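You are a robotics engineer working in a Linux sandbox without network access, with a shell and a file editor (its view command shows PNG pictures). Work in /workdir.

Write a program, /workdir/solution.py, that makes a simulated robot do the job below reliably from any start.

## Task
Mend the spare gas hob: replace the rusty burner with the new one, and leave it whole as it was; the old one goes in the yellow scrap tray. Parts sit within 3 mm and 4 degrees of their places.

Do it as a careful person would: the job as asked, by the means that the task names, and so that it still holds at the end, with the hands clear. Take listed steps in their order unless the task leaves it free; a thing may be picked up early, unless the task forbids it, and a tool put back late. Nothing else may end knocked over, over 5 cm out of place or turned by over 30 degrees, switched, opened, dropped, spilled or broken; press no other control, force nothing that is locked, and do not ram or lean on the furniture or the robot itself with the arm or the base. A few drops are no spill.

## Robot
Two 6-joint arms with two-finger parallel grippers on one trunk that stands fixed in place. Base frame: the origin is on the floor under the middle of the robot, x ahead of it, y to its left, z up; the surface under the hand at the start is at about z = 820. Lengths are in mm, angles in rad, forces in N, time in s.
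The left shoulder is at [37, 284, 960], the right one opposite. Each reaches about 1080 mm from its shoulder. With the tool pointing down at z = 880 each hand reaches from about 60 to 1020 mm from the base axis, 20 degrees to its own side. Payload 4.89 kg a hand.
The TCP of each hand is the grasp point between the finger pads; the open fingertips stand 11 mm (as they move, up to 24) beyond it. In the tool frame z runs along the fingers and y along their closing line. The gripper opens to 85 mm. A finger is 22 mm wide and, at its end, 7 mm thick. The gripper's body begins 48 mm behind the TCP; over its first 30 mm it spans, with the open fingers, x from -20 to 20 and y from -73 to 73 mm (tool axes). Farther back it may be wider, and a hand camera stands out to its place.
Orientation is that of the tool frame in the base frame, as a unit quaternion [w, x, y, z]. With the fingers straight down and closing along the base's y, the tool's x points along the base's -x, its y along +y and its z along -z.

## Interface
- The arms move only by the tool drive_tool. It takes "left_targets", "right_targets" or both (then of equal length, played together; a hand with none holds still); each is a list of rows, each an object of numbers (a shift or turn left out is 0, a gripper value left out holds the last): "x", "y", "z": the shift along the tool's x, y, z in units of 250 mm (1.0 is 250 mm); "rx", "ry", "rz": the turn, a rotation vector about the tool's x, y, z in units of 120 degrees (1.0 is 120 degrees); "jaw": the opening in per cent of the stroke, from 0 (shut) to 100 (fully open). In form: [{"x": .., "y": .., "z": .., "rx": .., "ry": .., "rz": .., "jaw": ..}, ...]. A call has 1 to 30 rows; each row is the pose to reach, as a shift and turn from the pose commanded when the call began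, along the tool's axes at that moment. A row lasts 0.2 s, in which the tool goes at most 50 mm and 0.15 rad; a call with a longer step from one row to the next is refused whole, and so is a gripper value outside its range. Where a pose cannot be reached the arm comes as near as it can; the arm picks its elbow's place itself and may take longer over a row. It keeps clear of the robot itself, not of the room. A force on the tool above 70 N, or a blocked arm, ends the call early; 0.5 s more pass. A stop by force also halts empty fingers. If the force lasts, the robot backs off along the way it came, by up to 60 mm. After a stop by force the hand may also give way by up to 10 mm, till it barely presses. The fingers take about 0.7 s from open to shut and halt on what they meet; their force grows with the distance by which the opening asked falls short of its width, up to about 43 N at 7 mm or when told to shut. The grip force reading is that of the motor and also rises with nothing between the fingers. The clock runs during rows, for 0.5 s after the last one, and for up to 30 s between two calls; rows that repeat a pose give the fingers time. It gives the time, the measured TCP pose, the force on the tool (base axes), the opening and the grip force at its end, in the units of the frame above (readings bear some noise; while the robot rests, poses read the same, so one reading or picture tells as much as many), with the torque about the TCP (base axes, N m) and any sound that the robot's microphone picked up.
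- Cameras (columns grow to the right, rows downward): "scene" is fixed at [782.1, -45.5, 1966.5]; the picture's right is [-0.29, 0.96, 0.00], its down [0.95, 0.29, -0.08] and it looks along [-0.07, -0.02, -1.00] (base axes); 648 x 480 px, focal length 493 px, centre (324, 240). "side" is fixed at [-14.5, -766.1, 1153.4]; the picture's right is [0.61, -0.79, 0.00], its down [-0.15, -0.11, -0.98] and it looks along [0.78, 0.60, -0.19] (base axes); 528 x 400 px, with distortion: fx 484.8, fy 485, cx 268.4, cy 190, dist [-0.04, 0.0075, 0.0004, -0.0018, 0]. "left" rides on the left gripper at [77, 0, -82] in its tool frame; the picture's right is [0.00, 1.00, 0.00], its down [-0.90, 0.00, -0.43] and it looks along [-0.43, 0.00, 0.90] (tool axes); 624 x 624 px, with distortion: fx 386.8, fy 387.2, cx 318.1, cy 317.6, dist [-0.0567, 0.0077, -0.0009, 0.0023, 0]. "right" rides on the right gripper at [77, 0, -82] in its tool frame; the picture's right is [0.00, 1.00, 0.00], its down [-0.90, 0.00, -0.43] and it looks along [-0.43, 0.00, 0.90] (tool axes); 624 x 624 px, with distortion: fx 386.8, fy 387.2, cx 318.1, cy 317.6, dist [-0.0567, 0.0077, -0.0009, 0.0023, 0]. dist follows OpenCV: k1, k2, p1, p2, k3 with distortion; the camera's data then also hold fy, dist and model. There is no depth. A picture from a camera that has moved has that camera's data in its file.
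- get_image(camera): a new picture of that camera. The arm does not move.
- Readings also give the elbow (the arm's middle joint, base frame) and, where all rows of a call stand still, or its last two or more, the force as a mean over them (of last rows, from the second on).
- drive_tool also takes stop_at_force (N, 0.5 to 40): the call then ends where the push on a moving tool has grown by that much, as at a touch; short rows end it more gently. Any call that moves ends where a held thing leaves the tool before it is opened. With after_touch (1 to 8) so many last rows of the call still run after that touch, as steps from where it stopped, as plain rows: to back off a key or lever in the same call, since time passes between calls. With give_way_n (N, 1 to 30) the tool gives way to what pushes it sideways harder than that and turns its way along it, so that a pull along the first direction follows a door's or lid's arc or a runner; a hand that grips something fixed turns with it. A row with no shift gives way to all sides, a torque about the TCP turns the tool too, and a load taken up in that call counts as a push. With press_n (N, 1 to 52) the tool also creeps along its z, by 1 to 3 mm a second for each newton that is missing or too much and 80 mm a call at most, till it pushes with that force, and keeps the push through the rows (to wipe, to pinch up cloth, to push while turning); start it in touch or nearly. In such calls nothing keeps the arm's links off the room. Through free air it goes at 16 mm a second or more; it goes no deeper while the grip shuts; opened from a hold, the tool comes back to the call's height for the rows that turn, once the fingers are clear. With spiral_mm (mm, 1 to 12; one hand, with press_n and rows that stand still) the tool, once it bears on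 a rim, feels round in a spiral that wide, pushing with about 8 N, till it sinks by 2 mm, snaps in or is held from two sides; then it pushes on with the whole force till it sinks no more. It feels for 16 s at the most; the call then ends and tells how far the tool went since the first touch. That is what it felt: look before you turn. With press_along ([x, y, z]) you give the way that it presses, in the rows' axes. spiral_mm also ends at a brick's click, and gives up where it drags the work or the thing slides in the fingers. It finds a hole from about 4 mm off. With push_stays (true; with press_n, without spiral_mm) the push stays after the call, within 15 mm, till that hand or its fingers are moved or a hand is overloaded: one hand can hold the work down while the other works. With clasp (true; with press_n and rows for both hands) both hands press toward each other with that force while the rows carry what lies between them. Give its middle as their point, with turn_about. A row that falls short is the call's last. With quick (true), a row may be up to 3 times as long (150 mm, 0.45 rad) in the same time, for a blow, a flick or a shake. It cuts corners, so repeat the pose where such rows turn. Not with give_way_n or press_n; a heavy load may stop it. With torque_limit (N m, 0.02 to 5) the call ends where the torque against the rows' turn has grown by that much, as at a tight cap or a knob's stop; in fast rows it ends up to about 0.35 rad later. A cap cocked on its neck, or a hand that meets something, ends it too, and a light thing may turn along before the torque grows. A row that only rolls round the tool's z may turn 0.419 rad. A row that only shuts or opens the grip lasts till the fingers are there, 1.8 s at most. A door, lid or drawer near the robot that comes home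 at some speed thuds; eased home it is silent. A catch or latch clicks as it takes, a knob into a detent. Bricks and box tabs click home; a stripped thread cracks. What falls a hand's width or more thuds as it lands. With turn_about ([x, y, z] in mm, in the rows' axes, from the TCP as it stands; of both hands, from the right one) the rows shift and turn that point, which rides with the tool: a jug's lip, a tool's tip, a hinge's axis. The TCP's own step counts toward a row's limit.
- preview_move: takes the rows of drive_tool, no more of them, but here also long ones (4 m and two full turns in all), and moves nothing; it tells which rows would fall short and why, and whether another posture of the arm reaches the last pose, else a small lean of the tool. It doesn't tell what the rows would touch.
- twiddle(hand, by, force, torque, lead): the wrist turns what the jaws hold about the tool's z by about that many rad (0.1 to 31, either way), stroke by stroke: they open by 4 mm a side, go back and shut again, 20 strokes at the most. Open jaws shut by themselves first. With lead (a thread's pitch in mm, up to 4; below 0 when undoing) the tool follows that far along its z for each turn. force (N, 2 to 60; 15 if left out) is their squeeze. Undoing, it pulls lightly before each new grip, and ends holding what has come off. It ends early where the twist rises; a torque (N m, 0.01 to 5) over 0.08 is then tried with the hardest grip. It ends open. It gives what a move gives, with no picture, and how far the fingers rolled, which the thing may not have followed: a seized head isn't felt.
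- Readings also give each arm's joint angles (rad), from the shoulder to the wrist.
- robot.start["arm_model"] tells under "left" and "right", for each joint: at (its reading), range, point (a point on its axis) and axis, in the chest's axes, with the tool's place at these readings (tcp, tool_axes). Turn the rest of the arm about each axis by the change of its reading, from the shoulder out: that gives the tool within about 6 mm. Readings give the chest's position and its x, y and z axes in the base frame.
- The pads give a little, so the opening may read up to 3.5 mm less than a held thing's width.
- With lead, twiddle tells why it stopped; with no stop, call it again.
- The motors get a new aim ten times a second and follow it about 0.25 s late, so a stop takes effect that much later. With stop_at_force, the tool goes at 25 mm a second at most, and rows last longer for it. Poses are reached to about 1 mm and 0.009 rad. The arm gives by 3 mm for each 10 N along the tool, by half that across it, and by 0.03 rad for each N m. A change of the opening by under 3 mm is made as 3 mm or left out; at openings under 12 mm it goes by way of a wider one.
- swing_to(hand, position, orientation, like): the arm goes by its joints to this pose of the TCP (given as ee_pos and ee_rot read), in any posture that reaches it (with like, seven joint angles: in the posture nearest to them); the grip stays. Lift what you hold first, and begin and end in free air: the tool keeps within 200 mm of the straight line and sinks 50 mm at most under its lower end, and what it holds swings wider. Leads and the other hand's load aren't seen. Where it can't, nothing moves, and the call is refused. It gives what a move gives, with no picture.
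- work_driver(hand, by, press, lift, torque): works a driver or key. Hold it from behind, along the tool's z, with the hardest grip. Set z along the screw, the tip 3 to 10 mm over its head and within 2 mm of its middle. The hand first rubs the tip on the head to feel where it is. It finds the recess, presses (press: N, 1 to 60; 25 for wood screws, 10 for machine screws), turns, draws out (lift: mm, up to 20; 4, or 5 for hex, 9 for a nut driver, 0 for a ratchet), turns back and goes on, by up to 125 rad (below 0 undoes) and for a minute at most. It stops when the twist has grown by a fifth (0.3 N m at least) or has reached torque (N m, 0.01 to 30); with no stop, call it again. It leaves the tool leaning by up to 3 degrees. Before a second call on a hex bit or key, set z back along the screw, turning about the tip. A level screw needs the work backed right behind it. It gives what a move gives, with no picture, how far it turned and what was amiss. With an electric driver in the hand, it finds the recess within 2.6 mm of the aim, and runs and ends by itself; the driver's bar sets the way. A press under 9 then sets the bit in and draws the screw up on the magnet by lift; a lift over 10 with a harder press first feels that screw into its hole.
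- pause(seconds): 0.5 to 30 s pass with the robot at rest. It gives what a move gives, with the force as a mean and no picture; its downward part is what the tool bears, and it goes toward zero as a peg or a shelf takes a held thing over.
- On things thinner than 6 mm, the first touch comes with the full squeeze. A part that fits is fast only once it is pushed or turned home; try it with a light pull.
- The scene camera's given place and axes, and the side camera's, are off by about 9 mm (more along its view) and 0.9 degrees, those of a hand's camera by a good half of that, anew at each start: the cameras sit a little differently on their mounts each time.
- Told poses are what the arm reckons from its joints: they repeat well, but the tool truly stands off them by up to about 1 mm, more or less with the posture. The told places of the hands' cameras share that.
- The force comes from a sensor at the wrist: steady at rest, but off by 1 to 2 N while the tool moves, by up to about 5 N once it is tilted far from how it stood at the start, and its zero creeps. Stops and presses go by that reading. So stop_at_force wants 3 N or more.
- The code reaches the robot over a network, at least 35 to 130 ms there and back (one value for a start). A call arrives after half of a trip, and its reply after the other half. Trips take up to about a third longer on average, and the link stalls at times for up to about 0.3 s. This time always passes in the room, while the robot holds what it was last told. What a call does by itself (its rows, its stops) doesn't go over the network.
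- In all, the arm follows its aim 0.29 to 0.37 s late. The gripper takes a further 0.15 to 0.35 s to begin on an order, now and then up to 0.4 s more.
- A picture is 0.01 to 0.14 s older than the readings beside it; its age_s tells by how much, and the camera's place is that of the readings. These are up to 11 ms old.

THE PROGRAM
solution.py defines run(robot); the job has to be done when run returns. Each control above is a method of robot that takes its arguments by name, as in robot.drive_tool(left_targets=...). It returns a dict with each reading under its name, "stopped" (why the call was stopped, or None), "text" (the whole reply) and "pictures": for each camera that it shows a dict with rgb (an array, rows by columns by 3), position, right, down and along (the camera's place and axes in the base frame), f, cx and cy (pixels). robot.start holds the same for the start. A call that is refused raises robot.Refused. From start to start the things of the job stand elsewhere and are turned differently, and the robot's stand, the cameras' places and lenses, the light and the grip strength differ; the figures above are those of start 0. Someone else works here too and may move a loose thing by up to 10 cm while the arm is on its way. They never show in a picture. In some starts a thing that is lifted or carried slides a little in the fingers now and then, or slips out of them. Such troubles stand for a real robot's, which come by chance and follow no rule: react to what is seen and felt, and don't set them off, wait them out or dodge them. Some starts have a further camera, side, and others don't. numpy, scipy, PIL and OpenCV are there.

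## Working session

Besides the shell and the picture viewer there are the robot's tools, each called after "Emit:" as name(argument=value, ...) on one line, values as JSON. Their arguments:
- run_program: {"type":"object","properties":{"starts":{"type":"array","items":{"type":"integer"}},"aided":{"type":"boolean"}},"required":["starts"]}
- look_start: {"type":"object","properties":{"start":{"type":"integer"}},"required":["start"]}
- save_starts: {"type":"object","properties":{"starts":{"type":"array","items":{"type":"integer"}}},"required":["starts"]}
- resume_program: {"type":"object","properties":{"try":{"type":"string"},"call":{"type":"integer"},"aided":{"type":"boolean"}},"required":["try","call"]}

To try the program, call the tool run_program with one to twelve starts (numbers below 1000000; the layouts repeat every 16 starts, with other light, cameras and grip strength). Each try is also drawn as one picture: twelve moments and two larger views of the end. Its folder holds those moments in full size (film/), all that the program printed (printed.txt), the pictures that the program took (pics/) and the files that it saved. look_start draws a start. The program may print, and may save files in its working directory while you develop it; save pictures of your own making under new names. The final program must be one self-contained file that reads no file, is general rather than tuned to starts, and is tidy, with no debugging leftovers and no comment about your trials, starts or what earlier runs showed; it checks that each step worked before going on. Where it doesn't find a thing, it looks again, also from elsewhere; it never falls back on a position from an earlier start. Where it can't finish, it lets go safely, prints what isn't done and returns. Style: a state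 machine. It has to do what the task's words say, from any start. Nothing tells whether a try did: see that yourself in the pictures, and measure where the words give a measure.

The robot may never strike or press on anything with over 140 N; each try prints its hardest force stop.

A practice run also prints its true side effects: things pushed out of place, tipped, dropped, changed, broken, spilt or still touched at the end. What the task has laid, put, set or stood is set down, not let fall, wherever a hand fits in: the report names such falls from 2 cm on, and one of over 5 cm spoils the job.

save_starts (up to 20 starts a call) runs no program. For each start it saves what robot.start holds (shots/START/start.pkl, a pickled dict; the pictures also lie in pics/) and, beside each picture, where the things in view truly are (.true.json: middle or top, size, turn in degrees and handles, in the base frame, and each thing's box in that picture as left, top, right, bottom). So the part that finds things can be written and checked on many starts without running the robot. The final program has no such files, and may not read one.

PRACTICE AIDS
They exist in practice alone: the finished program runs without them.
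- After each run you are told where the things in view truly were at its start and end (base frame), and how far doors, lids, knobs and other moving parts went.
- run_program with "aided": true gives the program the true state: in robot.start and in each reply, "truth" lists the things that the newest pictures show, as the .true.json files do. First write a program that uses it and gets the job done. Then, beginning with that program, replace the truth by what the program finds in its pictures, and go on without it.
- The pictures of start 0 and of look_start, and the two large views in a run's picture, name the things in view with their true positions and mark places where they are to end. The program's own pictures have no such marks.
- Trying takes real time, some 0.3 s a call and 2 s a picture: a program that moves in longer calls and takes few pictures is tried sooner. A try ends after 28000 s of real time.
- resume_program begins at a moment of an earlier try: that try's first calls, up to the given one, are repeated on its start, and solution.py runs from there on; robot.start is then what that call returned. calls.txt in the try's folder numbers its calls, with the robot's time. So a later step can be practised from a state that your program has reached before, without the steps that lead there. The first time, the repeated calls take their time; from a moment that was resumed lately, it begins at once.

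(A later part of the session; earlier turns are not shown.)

Emit:
run_program(starts=[150,151,152,153,154,155,156,157,158,159,160,165])

```text
start 150: the program ran to its end; ended at 621 s after 342 calls; force stops 0; side effects: none; picture: runs/032_start150/film.png
truly, at the start (base frame, mm): new burner middle [868.0, 185.0, 848.0], turned -127.0 degrees; drip bowl middle [801.0, -50.0, 895.0], turned -90.0 degrees; flame cap middle [801.0, -50.0, 911.0], turned -90.0 degrees; pan support middle [801.0, -50.0, 915.0], turned -90.0 degrees; rusty burner middle [801.0, -50.0, 880.0], turned -90.0 degrees; yellow scrap tray top [691.0, -360.0, 824.0], turned -90.0 degrees; spare hob knob middle [652.0, -120.0, 860.0], turned to 0.0 degrees (shut 0.0, open 90.0); wooden block middle [676.0, 260.0, 832.0], turned -90.0 degrees; scrap tray middle [691.0, -360.0, 835.0], turned -90.0 degrees; spare gas hob middle [801.0, -50.0, 857.0], turned -90.0 degrees
truly, at the end (base frame, mm): new burner middle [801.0, -50.0, 880.0], turned -157.0 degrees; drip bowl middle [801.0, -50.0, 895.0], turned -91.0 degrees; flame cap middle [801.0, -50.0, 911.0], turned -91.0 degrees; pan support middle [800.0, -50.0, 915.0], turned -89.0 degrees; rusty burner middle [691.0, -360.0, 852.0], turned -76.0 degrees; yellow scrap tray top [691.0, -360.0, 824.0], turned -90.0 degrees; scrap tray middle [691.0, -360.0, 835.0], turned -90.0 degrees; wooden block middle [676.0, 260.0, 832.0], turned -90.0 degrees; spare hob knob middle [652.0, -120.0, 860.0], turned to 0.0 degrees (shut 0.0, open 90.0)
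truly, parts that move: spare hob knob turns from 0 (shut) to 90 (open) degrees: 0 at the start, 0 to 0 on the way, 0 at the end; top left dish cupboard drawer slides from 0 (shut) to 308 (open) mm: 0 at the start, 0 to 0 on the way, 0 at the end; top right dish cupboard drawer slides from 0 (shut) to 308 (open) mm: 0 at the start, 0 to 0 on the way, 0 at the end; right dish cupboard door turns from 0 (shut) to 108 (open) degrees: 0 at the start, 0 to 0 on the way, 0 at the end
The hob is whole again with the new burner, and the rusty one is in the scrap tray.

start 151: the program ran to its end; ended at 659 s after 355 calls; force stops 0; side effects: none; picture: runs/032_start151/film.png
truly, at the start (base frame, mm): new burner middle [736.0, 168.0, 854.0], turned -94.0 degrees; drip bowl middle [801.0, -50.0, 895.0], turned -90.0 degrees; flame cap middle [801.0, -50.0, 911.0], turned -90.0 degrees; pan support middle [801.0, -50.0, 915.0], turned -90.0 degrees; rusty burner middle [801.0, -50.0, 880.0], turned -90.0 degrees; yellow scrap tray top [691.0, -360.0, 824.0], turned -90.0 degrees; scrap tray middle [691.0, -360.0, 835.0], turned -90.0 degrees; spare hob knob middle [652.0, -120.0, 860.0], turned to 0.0 degrees (shut 0.0, open 90.0); wooden block middle [736.0, 168.0, 832.0], turned -94.0 degrees; gas hob leaflet middle [883.0, -435.0, 953.0], turned -88.0 degrees; spare gas hob middle [801.0, -50.0, 857.0], turned -90.0 degrees
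truly, at the end (base frame, mm): new burner middle [802.0, -50.0, 880.0], turned -64.0 degrees; drip bowl middle [802.0, -51.0, 895.0], turned -89.0 degrees; flame cap middle [802.0, -50.0, 911.0], turned -91.0 degrees; pan support middle [801.0, -50.0, 915.0], turned -90.0 degrees; rusty burner middle [690.0, -360.0, 852.0], turned -105.0 degrees; yellow scrap tray top [691.0, -360.0, 824.0], turned -90.0 degrees; scrap tray middle [691.0, -360.0, 835.0], turned -90.0 degrees; spare hob knob middle [652.0, -120.0, 860.0], turned to 0.0 degrees (shut 0.0, open 90.0)
truly, parts that move: spare hob knob turns from 0 (shut) to 90 (open) degrees: 0 at the start, 0 to 0 on the way, 0 at the end; top left dish cupboard drawer slides from 0 (shut) to 308 (open) mm: 0 at the start, 0 to 0 on the way, 0 at the end; top right dish cupboard drawer slides from 0 (shut) to 308 (open) mm: 0 at the start, 0 to 0 on the way, 0 at the end; right dish cupboard door turns from 0 (shut) to 108 (open) degrees: 0 at the start, 0 to 0 on the way, 0 at the end
The hob is whole again with the new burner, and the rusty one is in the scrap tray.

start 152: the program ran to its end; ended at 616 s after 319 calls; force stops 0; side effects: none; picture: runs/032_start152/film.png
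truly, at the start (base frame, mm): new burner middle [785.0, 175.0, 848.0], turned 12.0 degrees; drip bowl middle [801.0, -50.0, 895.0], turned -90.0 degrees; flame cap middle [801.0, -50.0, 911.0], turned -90.0 degrees; pan support middle [801.0, -50.0, 915.0], turned -90.0 degrees; rusty burner middle [801.0, -50.0, 880.0], turned -90.0 degrees; yellow scrap tray top [691.0, -360.0, 824.0], turned -90.0 degrees; wooden block middle [676.0, 260.0, 832.0], turned -90.0 degrees; spare hob knob middle [652.0, -120.0, 860.0], turned to 0.0 degrees (shut 0.0, open 90.0); scrap tray middle [691.0, -360.0, 835.0], turned -90.0 degrees
truly, at the end (base frame, mm): new burner middle [801.0, -51.0, 880.0], turned -34.0 degrees; drip bowl middle [800.0, -50.0, 895.0], turned -87.0 degrees; flame cap middle [800.0, -51.0, 911.0], turned -91.0 degrees; pan support middle [801.0, -51.0, 915.0], turned -90.0 degrees; rusty burner middle [691.0, -360.0, 852.0], turned -74.0 degrees; yellow scrap tray top [691.0, -360.0, 824.0], turned -90.0 degrees; scrap tray middle [691.0, -360.0, 835.0], turned -90.0 degrees; wooden block middle [676.0, 260.0, 832.0], turned -90.0 degrees; spare hob knob middle [652.0, -120.0, 860.0], turned to 0.0 degrees (shut 0.0, open 90.0)
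truly, parts that move: spare hob knob turns from 0 (shut) to 90 (open) degrees: 0 at the start, 0 to 0 on the way, 0 at the end; top left dish cupboard drawer slides from 0 (shut) to 308 (open) mm: 0 at the start, 0 to 0 on the way, 0 at the end; top right dish cupboard drawer slides from 0 (shut) to 308 (open) mm: 0 at the start, 0 to 0 on the way, 0 at the end; right dish cupboard door turns from 0 (shut) to 108 (open) degrees: 0 at the start, 0 to 0 on the way, 0 at the end
The hob is whole again with the new burner, and the rusty one is in the scrap tray.

start 153: the program ran to its end; ended at 620 s after 330 calls; force stops 0; side effects: none; picture: runs/032_start153/film.png
truly, at the start (base frame, mm): new burner middle [794.0, 177.0, 854.0], turned -84.0 degrees; drip bowl middle [851.0, -100.0, 895.0], turned -90.0 degrees; flame cap middle [851.0, -100.0, 911.0], turned -90.0 degrees; pan support middle [851.0, -100.0, 915.0], turned -90.0 degrees; rusty burner middle [851.0, -100.0, 880.0], turned -90.0 degrees; yellow scrap tray top [741.0, -410.0, 824.0], turned -90.0 degrees; wooden block middle [794.0, 177.0, 832.0], turned -84.0 degrees; spare hob knob middle [702.0, -170.0, 860.0], turned to 0.0 degrees (shut 0.0, open 90.0); scrap tray middle [741.0, -410.0, 835.0], turned -90.0 degrees; spare gas hob middle [851.0, -100.0, 857.0], turned -90.0 degrees
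truly, at the end (base frame, mm): new burner middle [851.0, -100.0, 880.0], turned -98.0 degrees; drip bowl middle [852.0, -100.0, 895.0], turned -90.0 degrees; flame cap middle [851.0, -100.0, 911.0], turned -90.0 degrees; pan support middle [851.0, -100.0, 915.0], turned -89.0 degrees; rusty burner middle [742.0, -410.0, 852.0], turned -90.0 degrees; yellow scrap tray top [741.0, -410.0, 824.0], turned -90.0 degrees; scrap tray middle [741.0, -410.0, 835.0], turned -90.0 degrees; spare hob knob middle [702.0, -170.0, 860.0], turned to 0.0 degrees (shut 0.0, open 90.0)
truly, parts that move: spare hob knob turns from 0 (shut) to 90 (open) degrees: 0 at the start, 0 to 0 on the way, 0 at the end; top left dish cupboard drawer slides from 0 (shut) to 308 (open) mm: 0 at the start, 0 to 0 on the way, 0 at the end; top right dish cupboard drawer slides from 0 (shut) to 308 (open) mm: 0 at the start, 0 to 0 on the way, 0 at the end; right dish cupboard door turns from 0 (shut) to 108 (open) degrees: 0 at the start, 0 to 0 on the way, 0 at the end
The hob is whole again with the new burner, and the rusty one is in the scrap tray.

start 154: the program ran to its end; ended at 640 s after 355 calls; force stops 0; side effects: none; picture: runs/032_start154/film.png
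truly, at the start (base frame, mm): new burner middle [807.0, 180.0, 848.0], turned -174.0 degrees; drip bowl middle [801.0, -50.0, 895.0], turned -90.0 degrees; flame cap middle [801.0, -50.0, 911.0], turned -90.0 degrees; pan support middle [801.0, -50.0, 915.0], turned -90.0 degrees; rusty burner middle [801.0, -50.0, 880.0], turned -90.0 degrees; yellow scrap tray top [691.0, -360.0, 824.0], turned -90.0 degrees; spare hob knob middle [652.0, -120.0, 860.0], turned to 0.0 degrees (shut 0.0, open 90.0); scrap tray middle [691.0, -360.0, 835.0], turned -90.0 degrees; wooden block middle [676.0, 260.0, 832.0], turned -90.0 degrees; spare gas hob middle [801.0, -50.0, 857.0], turned -90.0 degrees
truly, at the end (base frame, mm): new burner middle [800.0, -50.0, 880.0], turned 156.0 degrees; drip bowl middle [802.0, -51.0, 895.0], turned -91.0 degrees; flame cap middle [801.0, -50.0, 911.0], turned -90.0 degrees; pan support middle [801.0, -51.0, 915.0], turned -90.0 degrees; rusty burner middle [691.0, -360.0, 852.0], turned -74.0 degrees; yellow scrap tray top [691.0, -360.0, 824.0], turned -90.0 degrees; scrap tray middle [691.0, -360.0, 835.0], turned -90.0 degrees; wooden block middle [676.0, 260.0, 832.0], turned -90.0 degrees; spare hob knob middle [652.0, -120.0, 860.0], turned to 0.0 degrees (shut 0.0, open 90.0)
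truly, parts that move: spare hob knob turns from 0 (shut) to 90 (open) degrees: 0 at the start, 0 to 0 on the way, 0 at the end; top left dish cupboard drawer slides from 0 (shut) to 308 (open) mm: 0 at the start, 0 to 0 on the way, 0 at the end; top right dish cupboard drawer slides from 0 (shut) to 308 (open) mm: 0 at the start, 0 to 0 on the way, 0 at the end; right dish cupboard door turns from 0 (shut) to 108 (open) degrees: 0 at the start, 0 to 0 on the way, 0 at the end
The hob is whole again with the new burner, and the rusty one is in the scrap tray.

start 155: the program ran to its end; ended at 671 s after 361 calls; force stops 0; side effects: none; picture: runs/032_start155/film.png
truly, at the start (base frame, mm): new burner middle [829.0, 200.0, 848.0], turned -105.0 degrees; drip bowl middle [801.0, -50.0, 895.0], turned -90.0 degrees; flame cap middle [801.0, -50.0, 911.0], turned -90.0 degrees; pan support middle [801.0, -50.0, 915.0], turned -90.0 degrees; rusty burner middle [801.0, -50.0, 880.0], turned -90.0 degrees; yellow scrap tray top [691.0, -360.0, 824.0], turned -90.0 degrees; wooden block middle [676.0, 260.0, 832.0], turned -90.0 degrees; spare hob knob middle [652.0, -120.0, 860.0], turned to 0.0 degrees (shut 0.0, open 90.0); scrap tray middle [691.0, -360.0, 835.0], turned -90.0 degrees; spare gas hob middle [801.0, -50.0, 857.0], turned -90.0 degrees
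truly, at the end (base frame, mm): new burner middle [800.0, -50.0, 880.0], turned -135.0 degrees; drip bowl middle [800.0, -50.0, 895.0], turned -93.0 degrees; flame cap middle [801.0, -50.0, 911.0], turned -90.0 degrees; pan support middle [801.0, -51.0, 915.0], turned -90.0 degrees; rusty burner middle [690.0, -360.0, 852.0], turned -75.0 degrees; yellow scrap tray top [691.0, -360.0, 824.0], turned -90.0 degrees; scrap tray middle [691.0, -360.0, 835.0], turned -90.0 degrees; wooden block middle [676.0, 260.0, 832.0], turned -90.0 degrees; spare hob knob middle [652.0, -120.0, 860.0], turned to 0.0 degrees (shut 0.0, open 90.0)
truly, parts that move: spare hob knob turns from 0 (shut) to 90 (open) degrees: 0 at the start, 0 to 0 on the way, 0 at the end; top left dish cupboard drawer slides from 0 (shut) to 308 (open) mm: 0 at the start, 0 to 0 on the way, 0 at the end; top right dish cupboard drawer slides from 0 (shut) to 308 (open) mm: 0 at the start, 0 to 0 on the way, 0 at the end; right dish cupboard door turns from 0 (shut) to 108 (open) degrees: 0 at the start, 0 to 0 on the way, 0 at the end
The hob is whole again with the new burner, and the rusty one is in the scrap tray.

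start 156: the program ran to its end; ended at 734 s after 384 calls; force stops 0; side effects: none; picture: runs/032_start156/film.png
truly, at the start (base frame, mm): new burner middle [921.0, 82.0, 848.0], turned -104.0 degrees; drip bowl middle [801.0, -150.0, 895.0], turned -90.0 degrees; flame cap middle [801.0, -150.0, 911.0], turned -90.0 degrees; pan support middle [801.0, -150.0, 915.0], turned -90.0 degrees; rusty burner middle [801.0, -150.0, 880.0], turned -90.0 degrees; yellow scrap tray top [691.0, -460.0, 824.0], turned -90.0 degrees; scrap tray middle [691.0, -460.0, 835.0], turned -90.0 degrees; gas hob leaflet middle [888.0, -560.0, 953.0], turned -91.0 degrees; spare hob knob middle [652.0, -220.0, 860.0], turned to 0.0 degrees (shut 0.0, open 90.0); wooden block middle [676.0, 160.0, 832.0], turned -90.0 degrees; spare gas hob middle [801.0, -150.0, 857.0], turned -90.0 degrees
truly, at the end (base frame, mm): new burner middle [801.0, -150.0, 880.0], turned -124.0 degrees; drip bowl middle [801.0, -149.0, 895.0], turned -86.0 degrees; flame cap middle [801.0, -150.0, 911.0], turned -91.0 degrees; pan support middle [801.0, -150.0, 915.0], turned -90.0 degrees; rusty burner middle [691.0, -460.0, 852.0], turned -94.0 degrees; yellow scrap tray top [691.0, -460.0, 824.0], turned -90.0 degrees; spare hob knob middle [652.0, -220.0, 860.0], turned to 0.0 degrees (shut 0.0, open 90.0); scrap tray middle [691.0, -460.0, 835.0], turned -90.0 degrees; wooden block middle [676.0, 160.0, 832.0], turned -90.0 degrees
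truly, parts that move: spare hob knob turns from 0 (shut) to 90 (open) degrees: 0 at the start, 0 to 0 on the way, 0 at the end; top left dish cupboard drawer slides from 0 (shut) to 308 (open) mm: 0 at the start, 0 to 0 on the way, 0 at the end; top right dish cupboard drawer slides from 0 (shut) to 308 (open) mm: 0 at the start, 0 to 0 on the way, 0 at the end; right dish cupboard door turns from 0 (shut) to 108 (open) degrees: 0 at the start, 0 to 0 on the way, 0 at the end
approach: the new burner isn't seen where it was
The hob is whole again with the new burner, and the rusty one is in the scrap tray.

start 157: the program ran to its end; ended at 645 s after 342 calls; force stops 0; side effects: none; picture: runs/032_start157/film.png
truly, at the start (base frame, mm): new burner middle [807.0, 150.0, 854.0], turned -86.0 degrees; drip bowl middle [801.0, -50.0, 895.0], turned -90.0 degrees; flame cap middle [801.0, -50.0, 911.0], turned -90.0 degrees; pan support middle [801.0, -50.0, 915.0], turned -90.0 degrees; rusty burner middle [801.0, -50.0, 880.0], turned -90.0 degrees; yellow scrap tray top [691.0, -360.0, 824.0], turned -90.0 degrees; scrap tray middle [691.0, -360.0, 835.0], turned -90.0 degrees; spare hob knob middle [652.0, -120.0, 860.0], turned to 0.0 degrees (shut 0.0, open 90.0); gas hob leaflet middle [880.0, -470.0, 953.0], turned -90.0 degrees; spare gas hob middle [801.0, -50.0, 857.0], turned -90.0 degrees
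truly, at the end (base frame, mm): new burner middle [801.0, -50.0, 880.0], turned -26.0 degrees; drip bowl middle [801.0, -50.0, 895.0], turned -89.0 degrees; flame cap middle [801.0, -49.0, 911.0], turned -90.0 degrees; pan support middle [801.0, -50.0, 915.0], turned -90.0 degrees; rusty burner middle [690.0, -360.0, 852.0], turned -75.0 degrees; yellow scrap tray top [691.0, -360.0, 824.0], turned -90.0 degrees; scrap tray middle [691.0, -360.0, 835.0], turned -90.0 degrees; spare hob knob middle [652.0, -120.0, 860.0], turned to 0.0 degrees (shut 0.0, open 90.0)
truly, parts that move: spare hob knob turns from 0 (shut) to 90 (open) degrees: 0 at the start, 0 to 0 on the way, 0 at the end; top left dish cupboard drawer slides from 0 (shut) to 308 (open) mm: 0 at the start, 0 to 0 on the way, 0 at the end; top right dish cupboard drawer slides from 0 (shut) to 308 (open) mm: 0 at the start, 0 to 0 on the way, 0 at the end; right dish cupboard door turns from 0 (shut) to 108 (open) degrees: 0 at the start, 0 to 0 on the way, 0 at the end
The hob is whole again with the new burner, and the rusty one is in the scrap tray.

start 158: the program ran to its end; ended at 614 s after 332 calls; force stops 0; side effects: none; picture: runs/032_start158/film.png
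truly, at the start (base frame, mm): new burner middle [855.0, 215.0, 848.0], turned 160.0 degrees; drip bowl middle [801.0, -50.0, 895.0], turned -90.0 degrees; flame cap middle [801.0, -50.0, 911.0], turned -90.0 degrees; pan support middle [801.0, -50.0, 915.0], turned -90.0 degrees; rusty burner middle [801.0, -50.0, 880.0], turned -90.0 degrees; yellow scrap tray top [691.0, -360.0, 824.0], turned -90.0 degrees; scrap tray middle [691.0, -360.0, 835.0], turned -90.0 degrees; wooden block middle [676.0, 260.0, 832.0], turned -90.0 degrees; spare hob knob middle [652.0, -120.0, 860.0], turned to 0.0 degrees (shut 0.0, open 90.0); gas hob leaflet middle [883.0, -427.0, 953.0], turned -89.0 degrees
truly, at the end (base frame, mm): new burner middle [801.0, -50.0, 880.0], turned 130.0 degrees; drip bowl middle [801.0, -49.0, 895.0], turned -88.0 degrees; flame cap middle [801.0, -50.0, 911.0], turned -90.0 degrees; pan support middle [801.0, -50.0, 915.0], turned -90.0 degrees; rusty burner middle [692.0, -361.0, 852.0], turned -75.0 degrees; yellow scrap tray top [691.0, -360.0, 824.0], turned -90.0 degrees; scrap tray middle [691.0, -360.0, 835.0], turned -90.0 degrees; wooden block middle [676.0, 260.0, 832.0], turned -90.0 degrees; spare hob knob middle [652.0, -120.0, 860.0], turned to 0.0 degrees (shut 0.0, open 90.0)
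truly, parts that move: spare hob knob turns from 0 (shut) to 90 (open) degrees: 0 at the start, 0 to 0 on the way, 0 at the end; top left dish cupboard drawer slides from 0 (shut) to 308 (open) mm: 0 at the start, 0 to 0 on the way, 0 at the end; top right dish cupboard drawer slides from 0 (shut) to 308 (open) mm: 0 at the start, 0 to 0 on the way, 0 at the end; right dish cupboard door turns from 0 (shut) to 108 (open) degrees: 0 at the start, 0 to 0 on the way, 0 at the end
The hob is whole again with the new burner, and the rusty one is in the scrap tray.

start 159: the program ran to its end; ended at 693 s after 368 calls; force stops 0; side effects: none; picture: runs/032_start159/film.png
truly, at the start (base frame, mm): new burner middle [914.0, 187.0, 848.0], turned -137.0 degrees; drip bowl middle [851.0, -100.0, 895.0], turned -90.0 degrees; flame cap middle [851.0, -100.0, 911.0], turned -90.0 degrees; pan support middle [851.0, -100.0, 915.0], turned -90.0 degrees; rusty burner middle [851.0, -100.0, 880.0], turned -90.0 degrees; yellow scrap tray top [741.0, -410.0, 824.0], turned -90.0 degrees; wooden block middle [726.0, 210.0, 832.0], turned -90.0 degrees; spare hob knob middle [702.0, -170.0, 860.0], turned to 0.0 degrees (shut 0.0, open 90.0); scrap tray middle [741.0, -410.0, 835.0], turned -90.0 degrees
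truly, at the end (base frame, mm): new burner middle [851.0, -100.0, 880.0], turned -168.0 degrees; drip bowl middle [851.0, -100.0, 895.0], turned -88.0 degrees; flame cap middle [851.0, -100.0, 911.0], turned -90.0 degrees; pan support middle [851.0, -101.0, 915.0], turned -90.0 degrees; rusty burner middle [741.0, -409.0, 852.0], turned -90.0 degrees; yellow scrap tray top [741.0, -410.0, 824.0], turned -90.0 degrees; scrap tray middle [741.0, -410.0, 835.0], turned -90.0 degrees; spare hob knob middle [702.0, -170.0, 860.0], turned to 0.0 degrees (shut 0.0, open 90.0)
truly, parts that move: spare hob knob turns from 0 (shut) to 90 (open) degrees: 0 at the start, 0 to 0 on the way, 0 at the end; top left dish cupboard drawer slides from 0 (shut) to 308 (open) mm: 0 at the start, 0 to 0 on the way, 0 at the end; top right dish cupboard drawer slides from 0 (shut) to 308 (open) mm: 0 at the start, 0 to 0 on the way, 0 at the end; right dish cupboard door turns from 0 (shut) to 108 (open) degrees: 0 at the start, 0 to 0 on the way, 0 at the end
The hob is whole again with the new burner, and the rusty one is in the scrap tray.

start 160: the program ran to its end; ended at 636 s after 332 calls; force stops 0; side effects: none; picture: runs/032_start160/film.png
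truly, at the start (base frame, mm): new burner middle [885.0, 248.0, 848.0], turned 116.0 degrees; drip bowl middle [801.0, -50.0, 895.0], turned -90.0 degrees; flame cap middle [801.0, -50.0, 911.0], turned -90.0 degrees; pan support middle [801.0, -50.0, 915.0], turned -90.0 degrees; rusty burner middle [801.0, -50.0, 880.0], turned -90.0 degrees; yellow scrap tray top [691.0, -360.0, 824.0], turned -90.0 degrees; wooden block middle [676.0, 260.0, 832.0], turned -90.0 degrees; spare hob knob middle [652.0, -120.0, 860.0], turned to 0.0 degrees (shut 0.0, open 90.0); scrap tray middle [691.0, -360.0, 835.0], turned -90.0 degrees
truly, at the end (base frame, mm): new burner middle [801.0, -50.0, 880.0], turned 86.0 degrees; drip bowl middle [800.0, -49.0, 895.0], turned -89.0 degrees; flame cap middle [802.0, -49.0, 911.0], turned -90.0 degrees; pan support middle [801.0, -50.0, 915.0], turned -90.0 degrees; rusty burner middle [691.0, -360.0, 852.0], turned -75.0 degrees; yellow scrap tray top [691.0, -360.0, 824.0], turned -90.0 degrees; scrap tray middle [691.0, -360.0, 835.0], turned -90.0 degrees; wooden block middle [676.0, 260.0, 832.0], turned -90.0 degrees; spare hob knob middle [652.0, -120.0, 860.0], turned to 0.0 degrees (shut 0.0, open 90.0)
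truly, parts that move: spare hob knob turns from 0 (shut) to 90 (open) degrees: 0 at the start, 0 to 0 on the way, 0 at the end; top left dish cupboard drawer slides from 0 (shut) to 308 (open) mm: 0 at the start, 0 to 0 on the way, 0 at the end; top right dish cupboard drawer slides from 0 (shut) to 308 (open) mm: 0 at the start, 0 to 0 on the way, 0 at the end; right dish cupboard door turns from 0 (shut) to 108 (open) degrees: 0 at the start, 0 to 0 on the way, 0 at the end
The hob is whole again with the new burner, and the rusty one is in the scrap tray.

start 165: the program ran to its end; ended at 603 s after 323 calls; force stops 0; side effects: none; picture: runs/032_start165/film.png
truly, at the start (base frame, mm): new burner middle [779.0, 195.0, 854.0], turned -117.0 degrees; drip bowl middle [851.0, -150.0, 895.0], turned -90.0 degrees; flame cap middle [851.0, -150.0, 911.0], turned -90.0 degrees; pan support middle [851.0, -150.0, 915.0], turned -90.0 degrees; rusty burner middle [851.0, -150.0, 880.0], turned -90.0 degrees; yellow scrap tray top [741.0, -460.0, 824.0], turned -90.0 degrees; spare hob knob middle [702.0, -220.0, 860.0], turned to 0.0 degrees (shut 0.0, open 90.0)
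truly, at the end (base frame, mm): new burner middle [850.0, -150.0, 880.0], turned -148.0 degrees; drip bowl middle [850.0, -150.0, 895.0], turned -92.0 degrees; flame cap middle [851.0, -150.0, 911.0], turned -90.0 degrees; pan support middle [851.0, -150.0, 915.0], turned -90.0 degrees; rusty burner middle [741.0, -460.0, 852.0], turned -90.0 degrees; yellow scrap tray top [741.0, -460.0, 824.0], turned -90.0 degrees; spare hob knob middle [702.0, -220.0, 860.0], turned to 0.0 degrees (shut 0.0, open 90.0); scrap tray middle [741.0, -460.0, 835.0], turned -90.0 degrees
truly, parts that move: spare hob knob turns from 0 (shut) to 90 (open) degrees: 0 at the start, 0 to 0 on the way, 0 at the end; top left dish cupboard drawer slides from 0 (shut) to 308 (open) mm: 0 at the start, 0 to 0 on the way, 0 at the end; top right dish cupboard drawer slides from 0 (shut) to 308 (open) mm: 0 at the start, 0 to 0 on the way, 0 at the end; right dish cupboard door turns from 0 (shut) to 108 (open) degrees: 0 at the start, 0 to 0 on the way, 0 at the end
The hob is whole again with the new burner, and the rusty one is in the scrap tray.
```

View /workdir/dev/v.png

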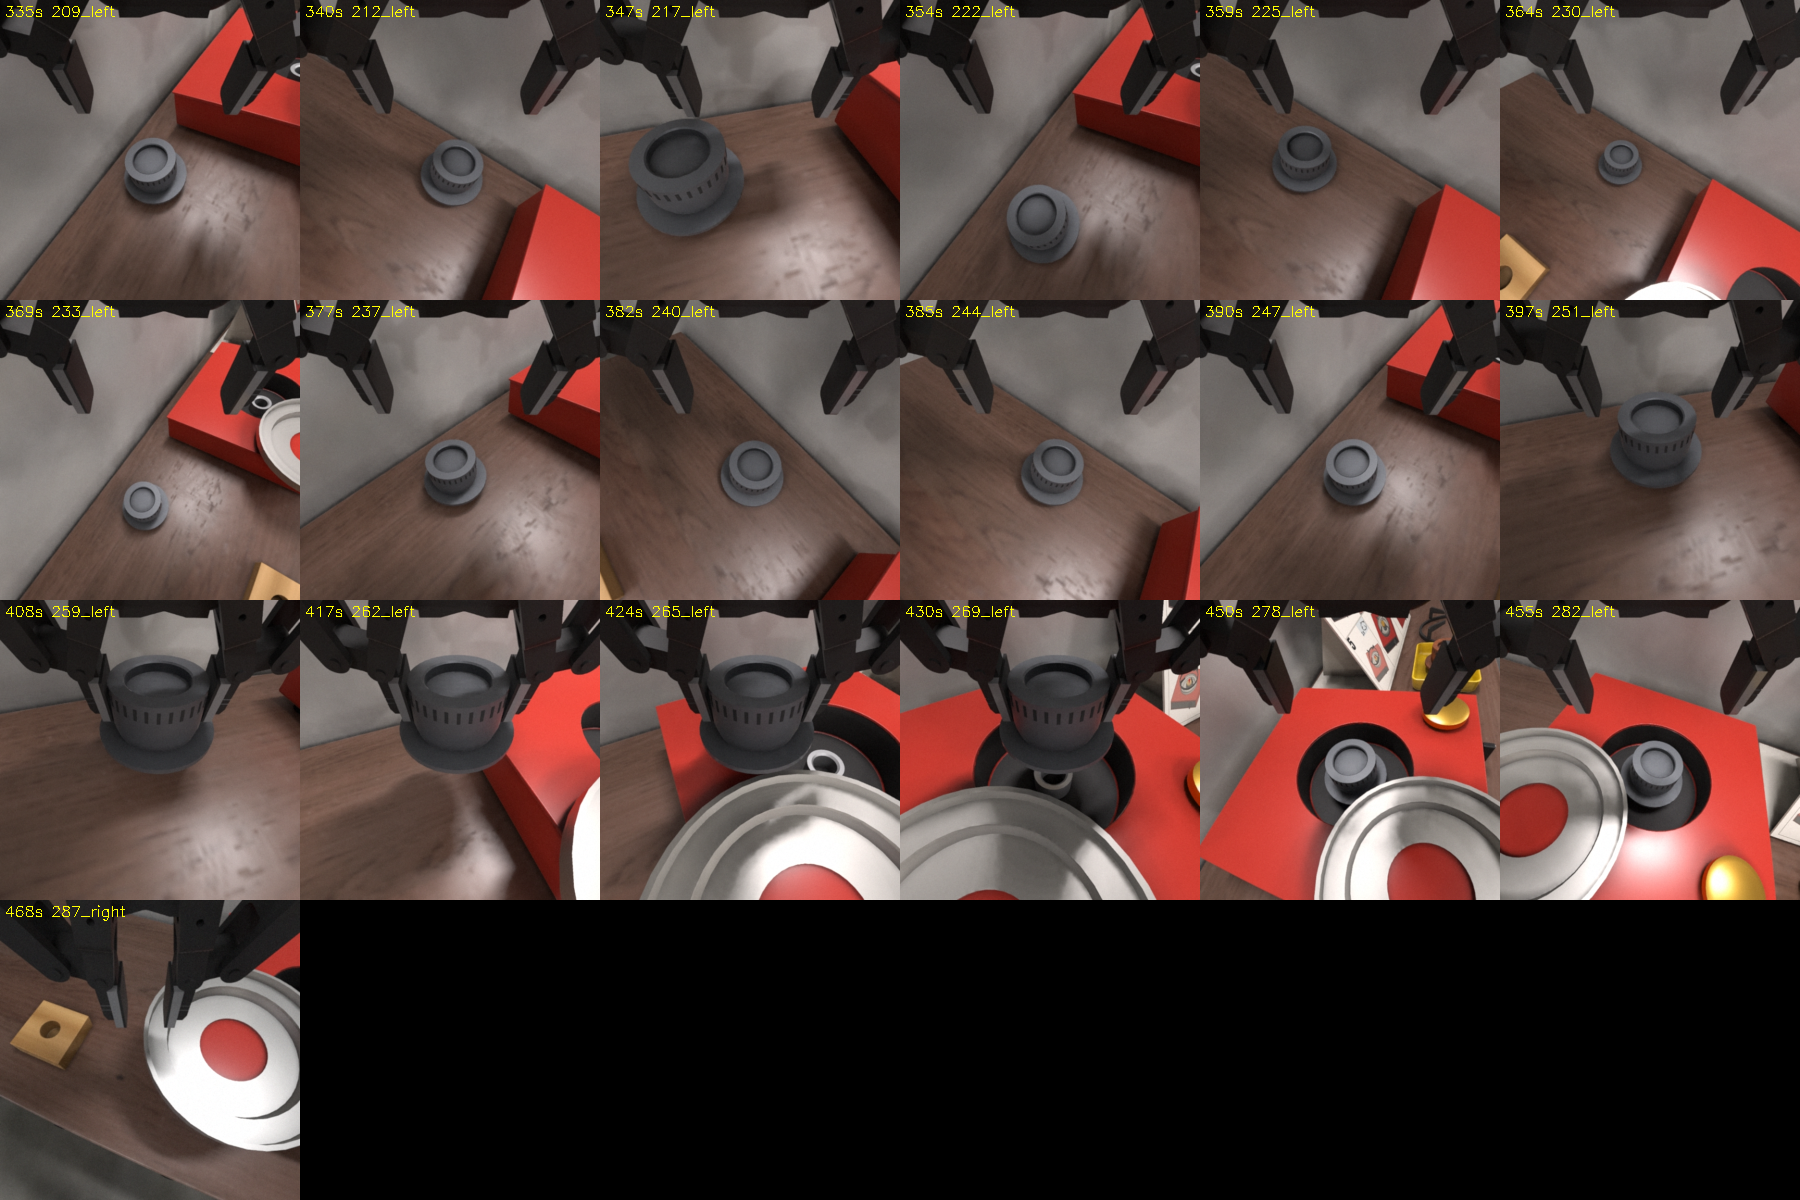

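View /workdir/runs/032_start156/film.png

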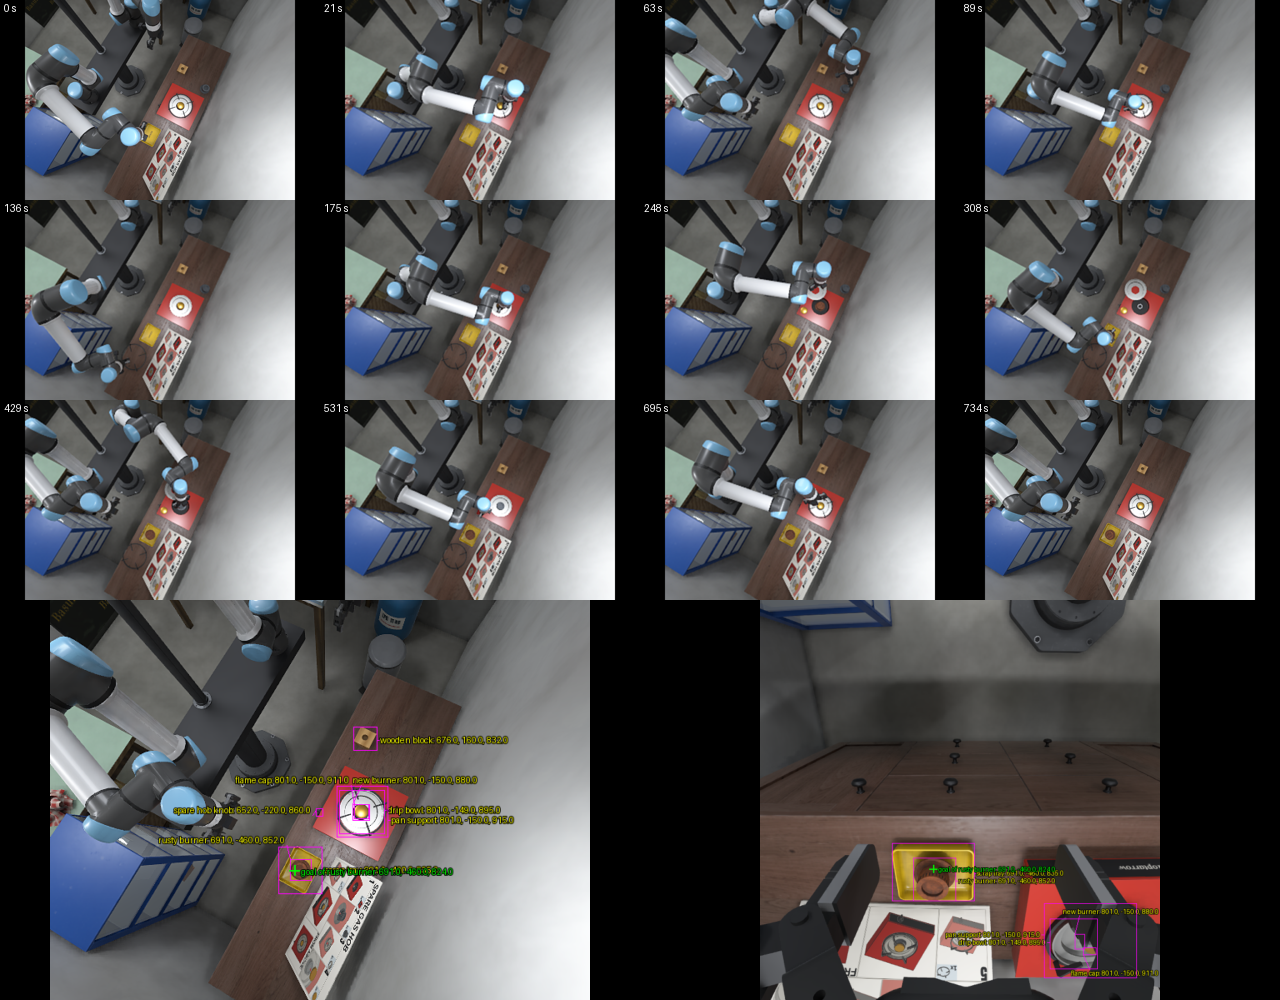

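```bash
cd /workdir && cmp solution.py dev/final_v3.py && echo "identical to tested build" && python3 -m py_compile solution.py && echo compiles && wc -l solution.py && grep -nE "open\(|imread|imwrite|pickle|np\.load|np\.save|truth" solution.py; echo "grep rc=$?"
```

```text
identical to tested build
compiles
1718 solution.py
grep rc=1
```

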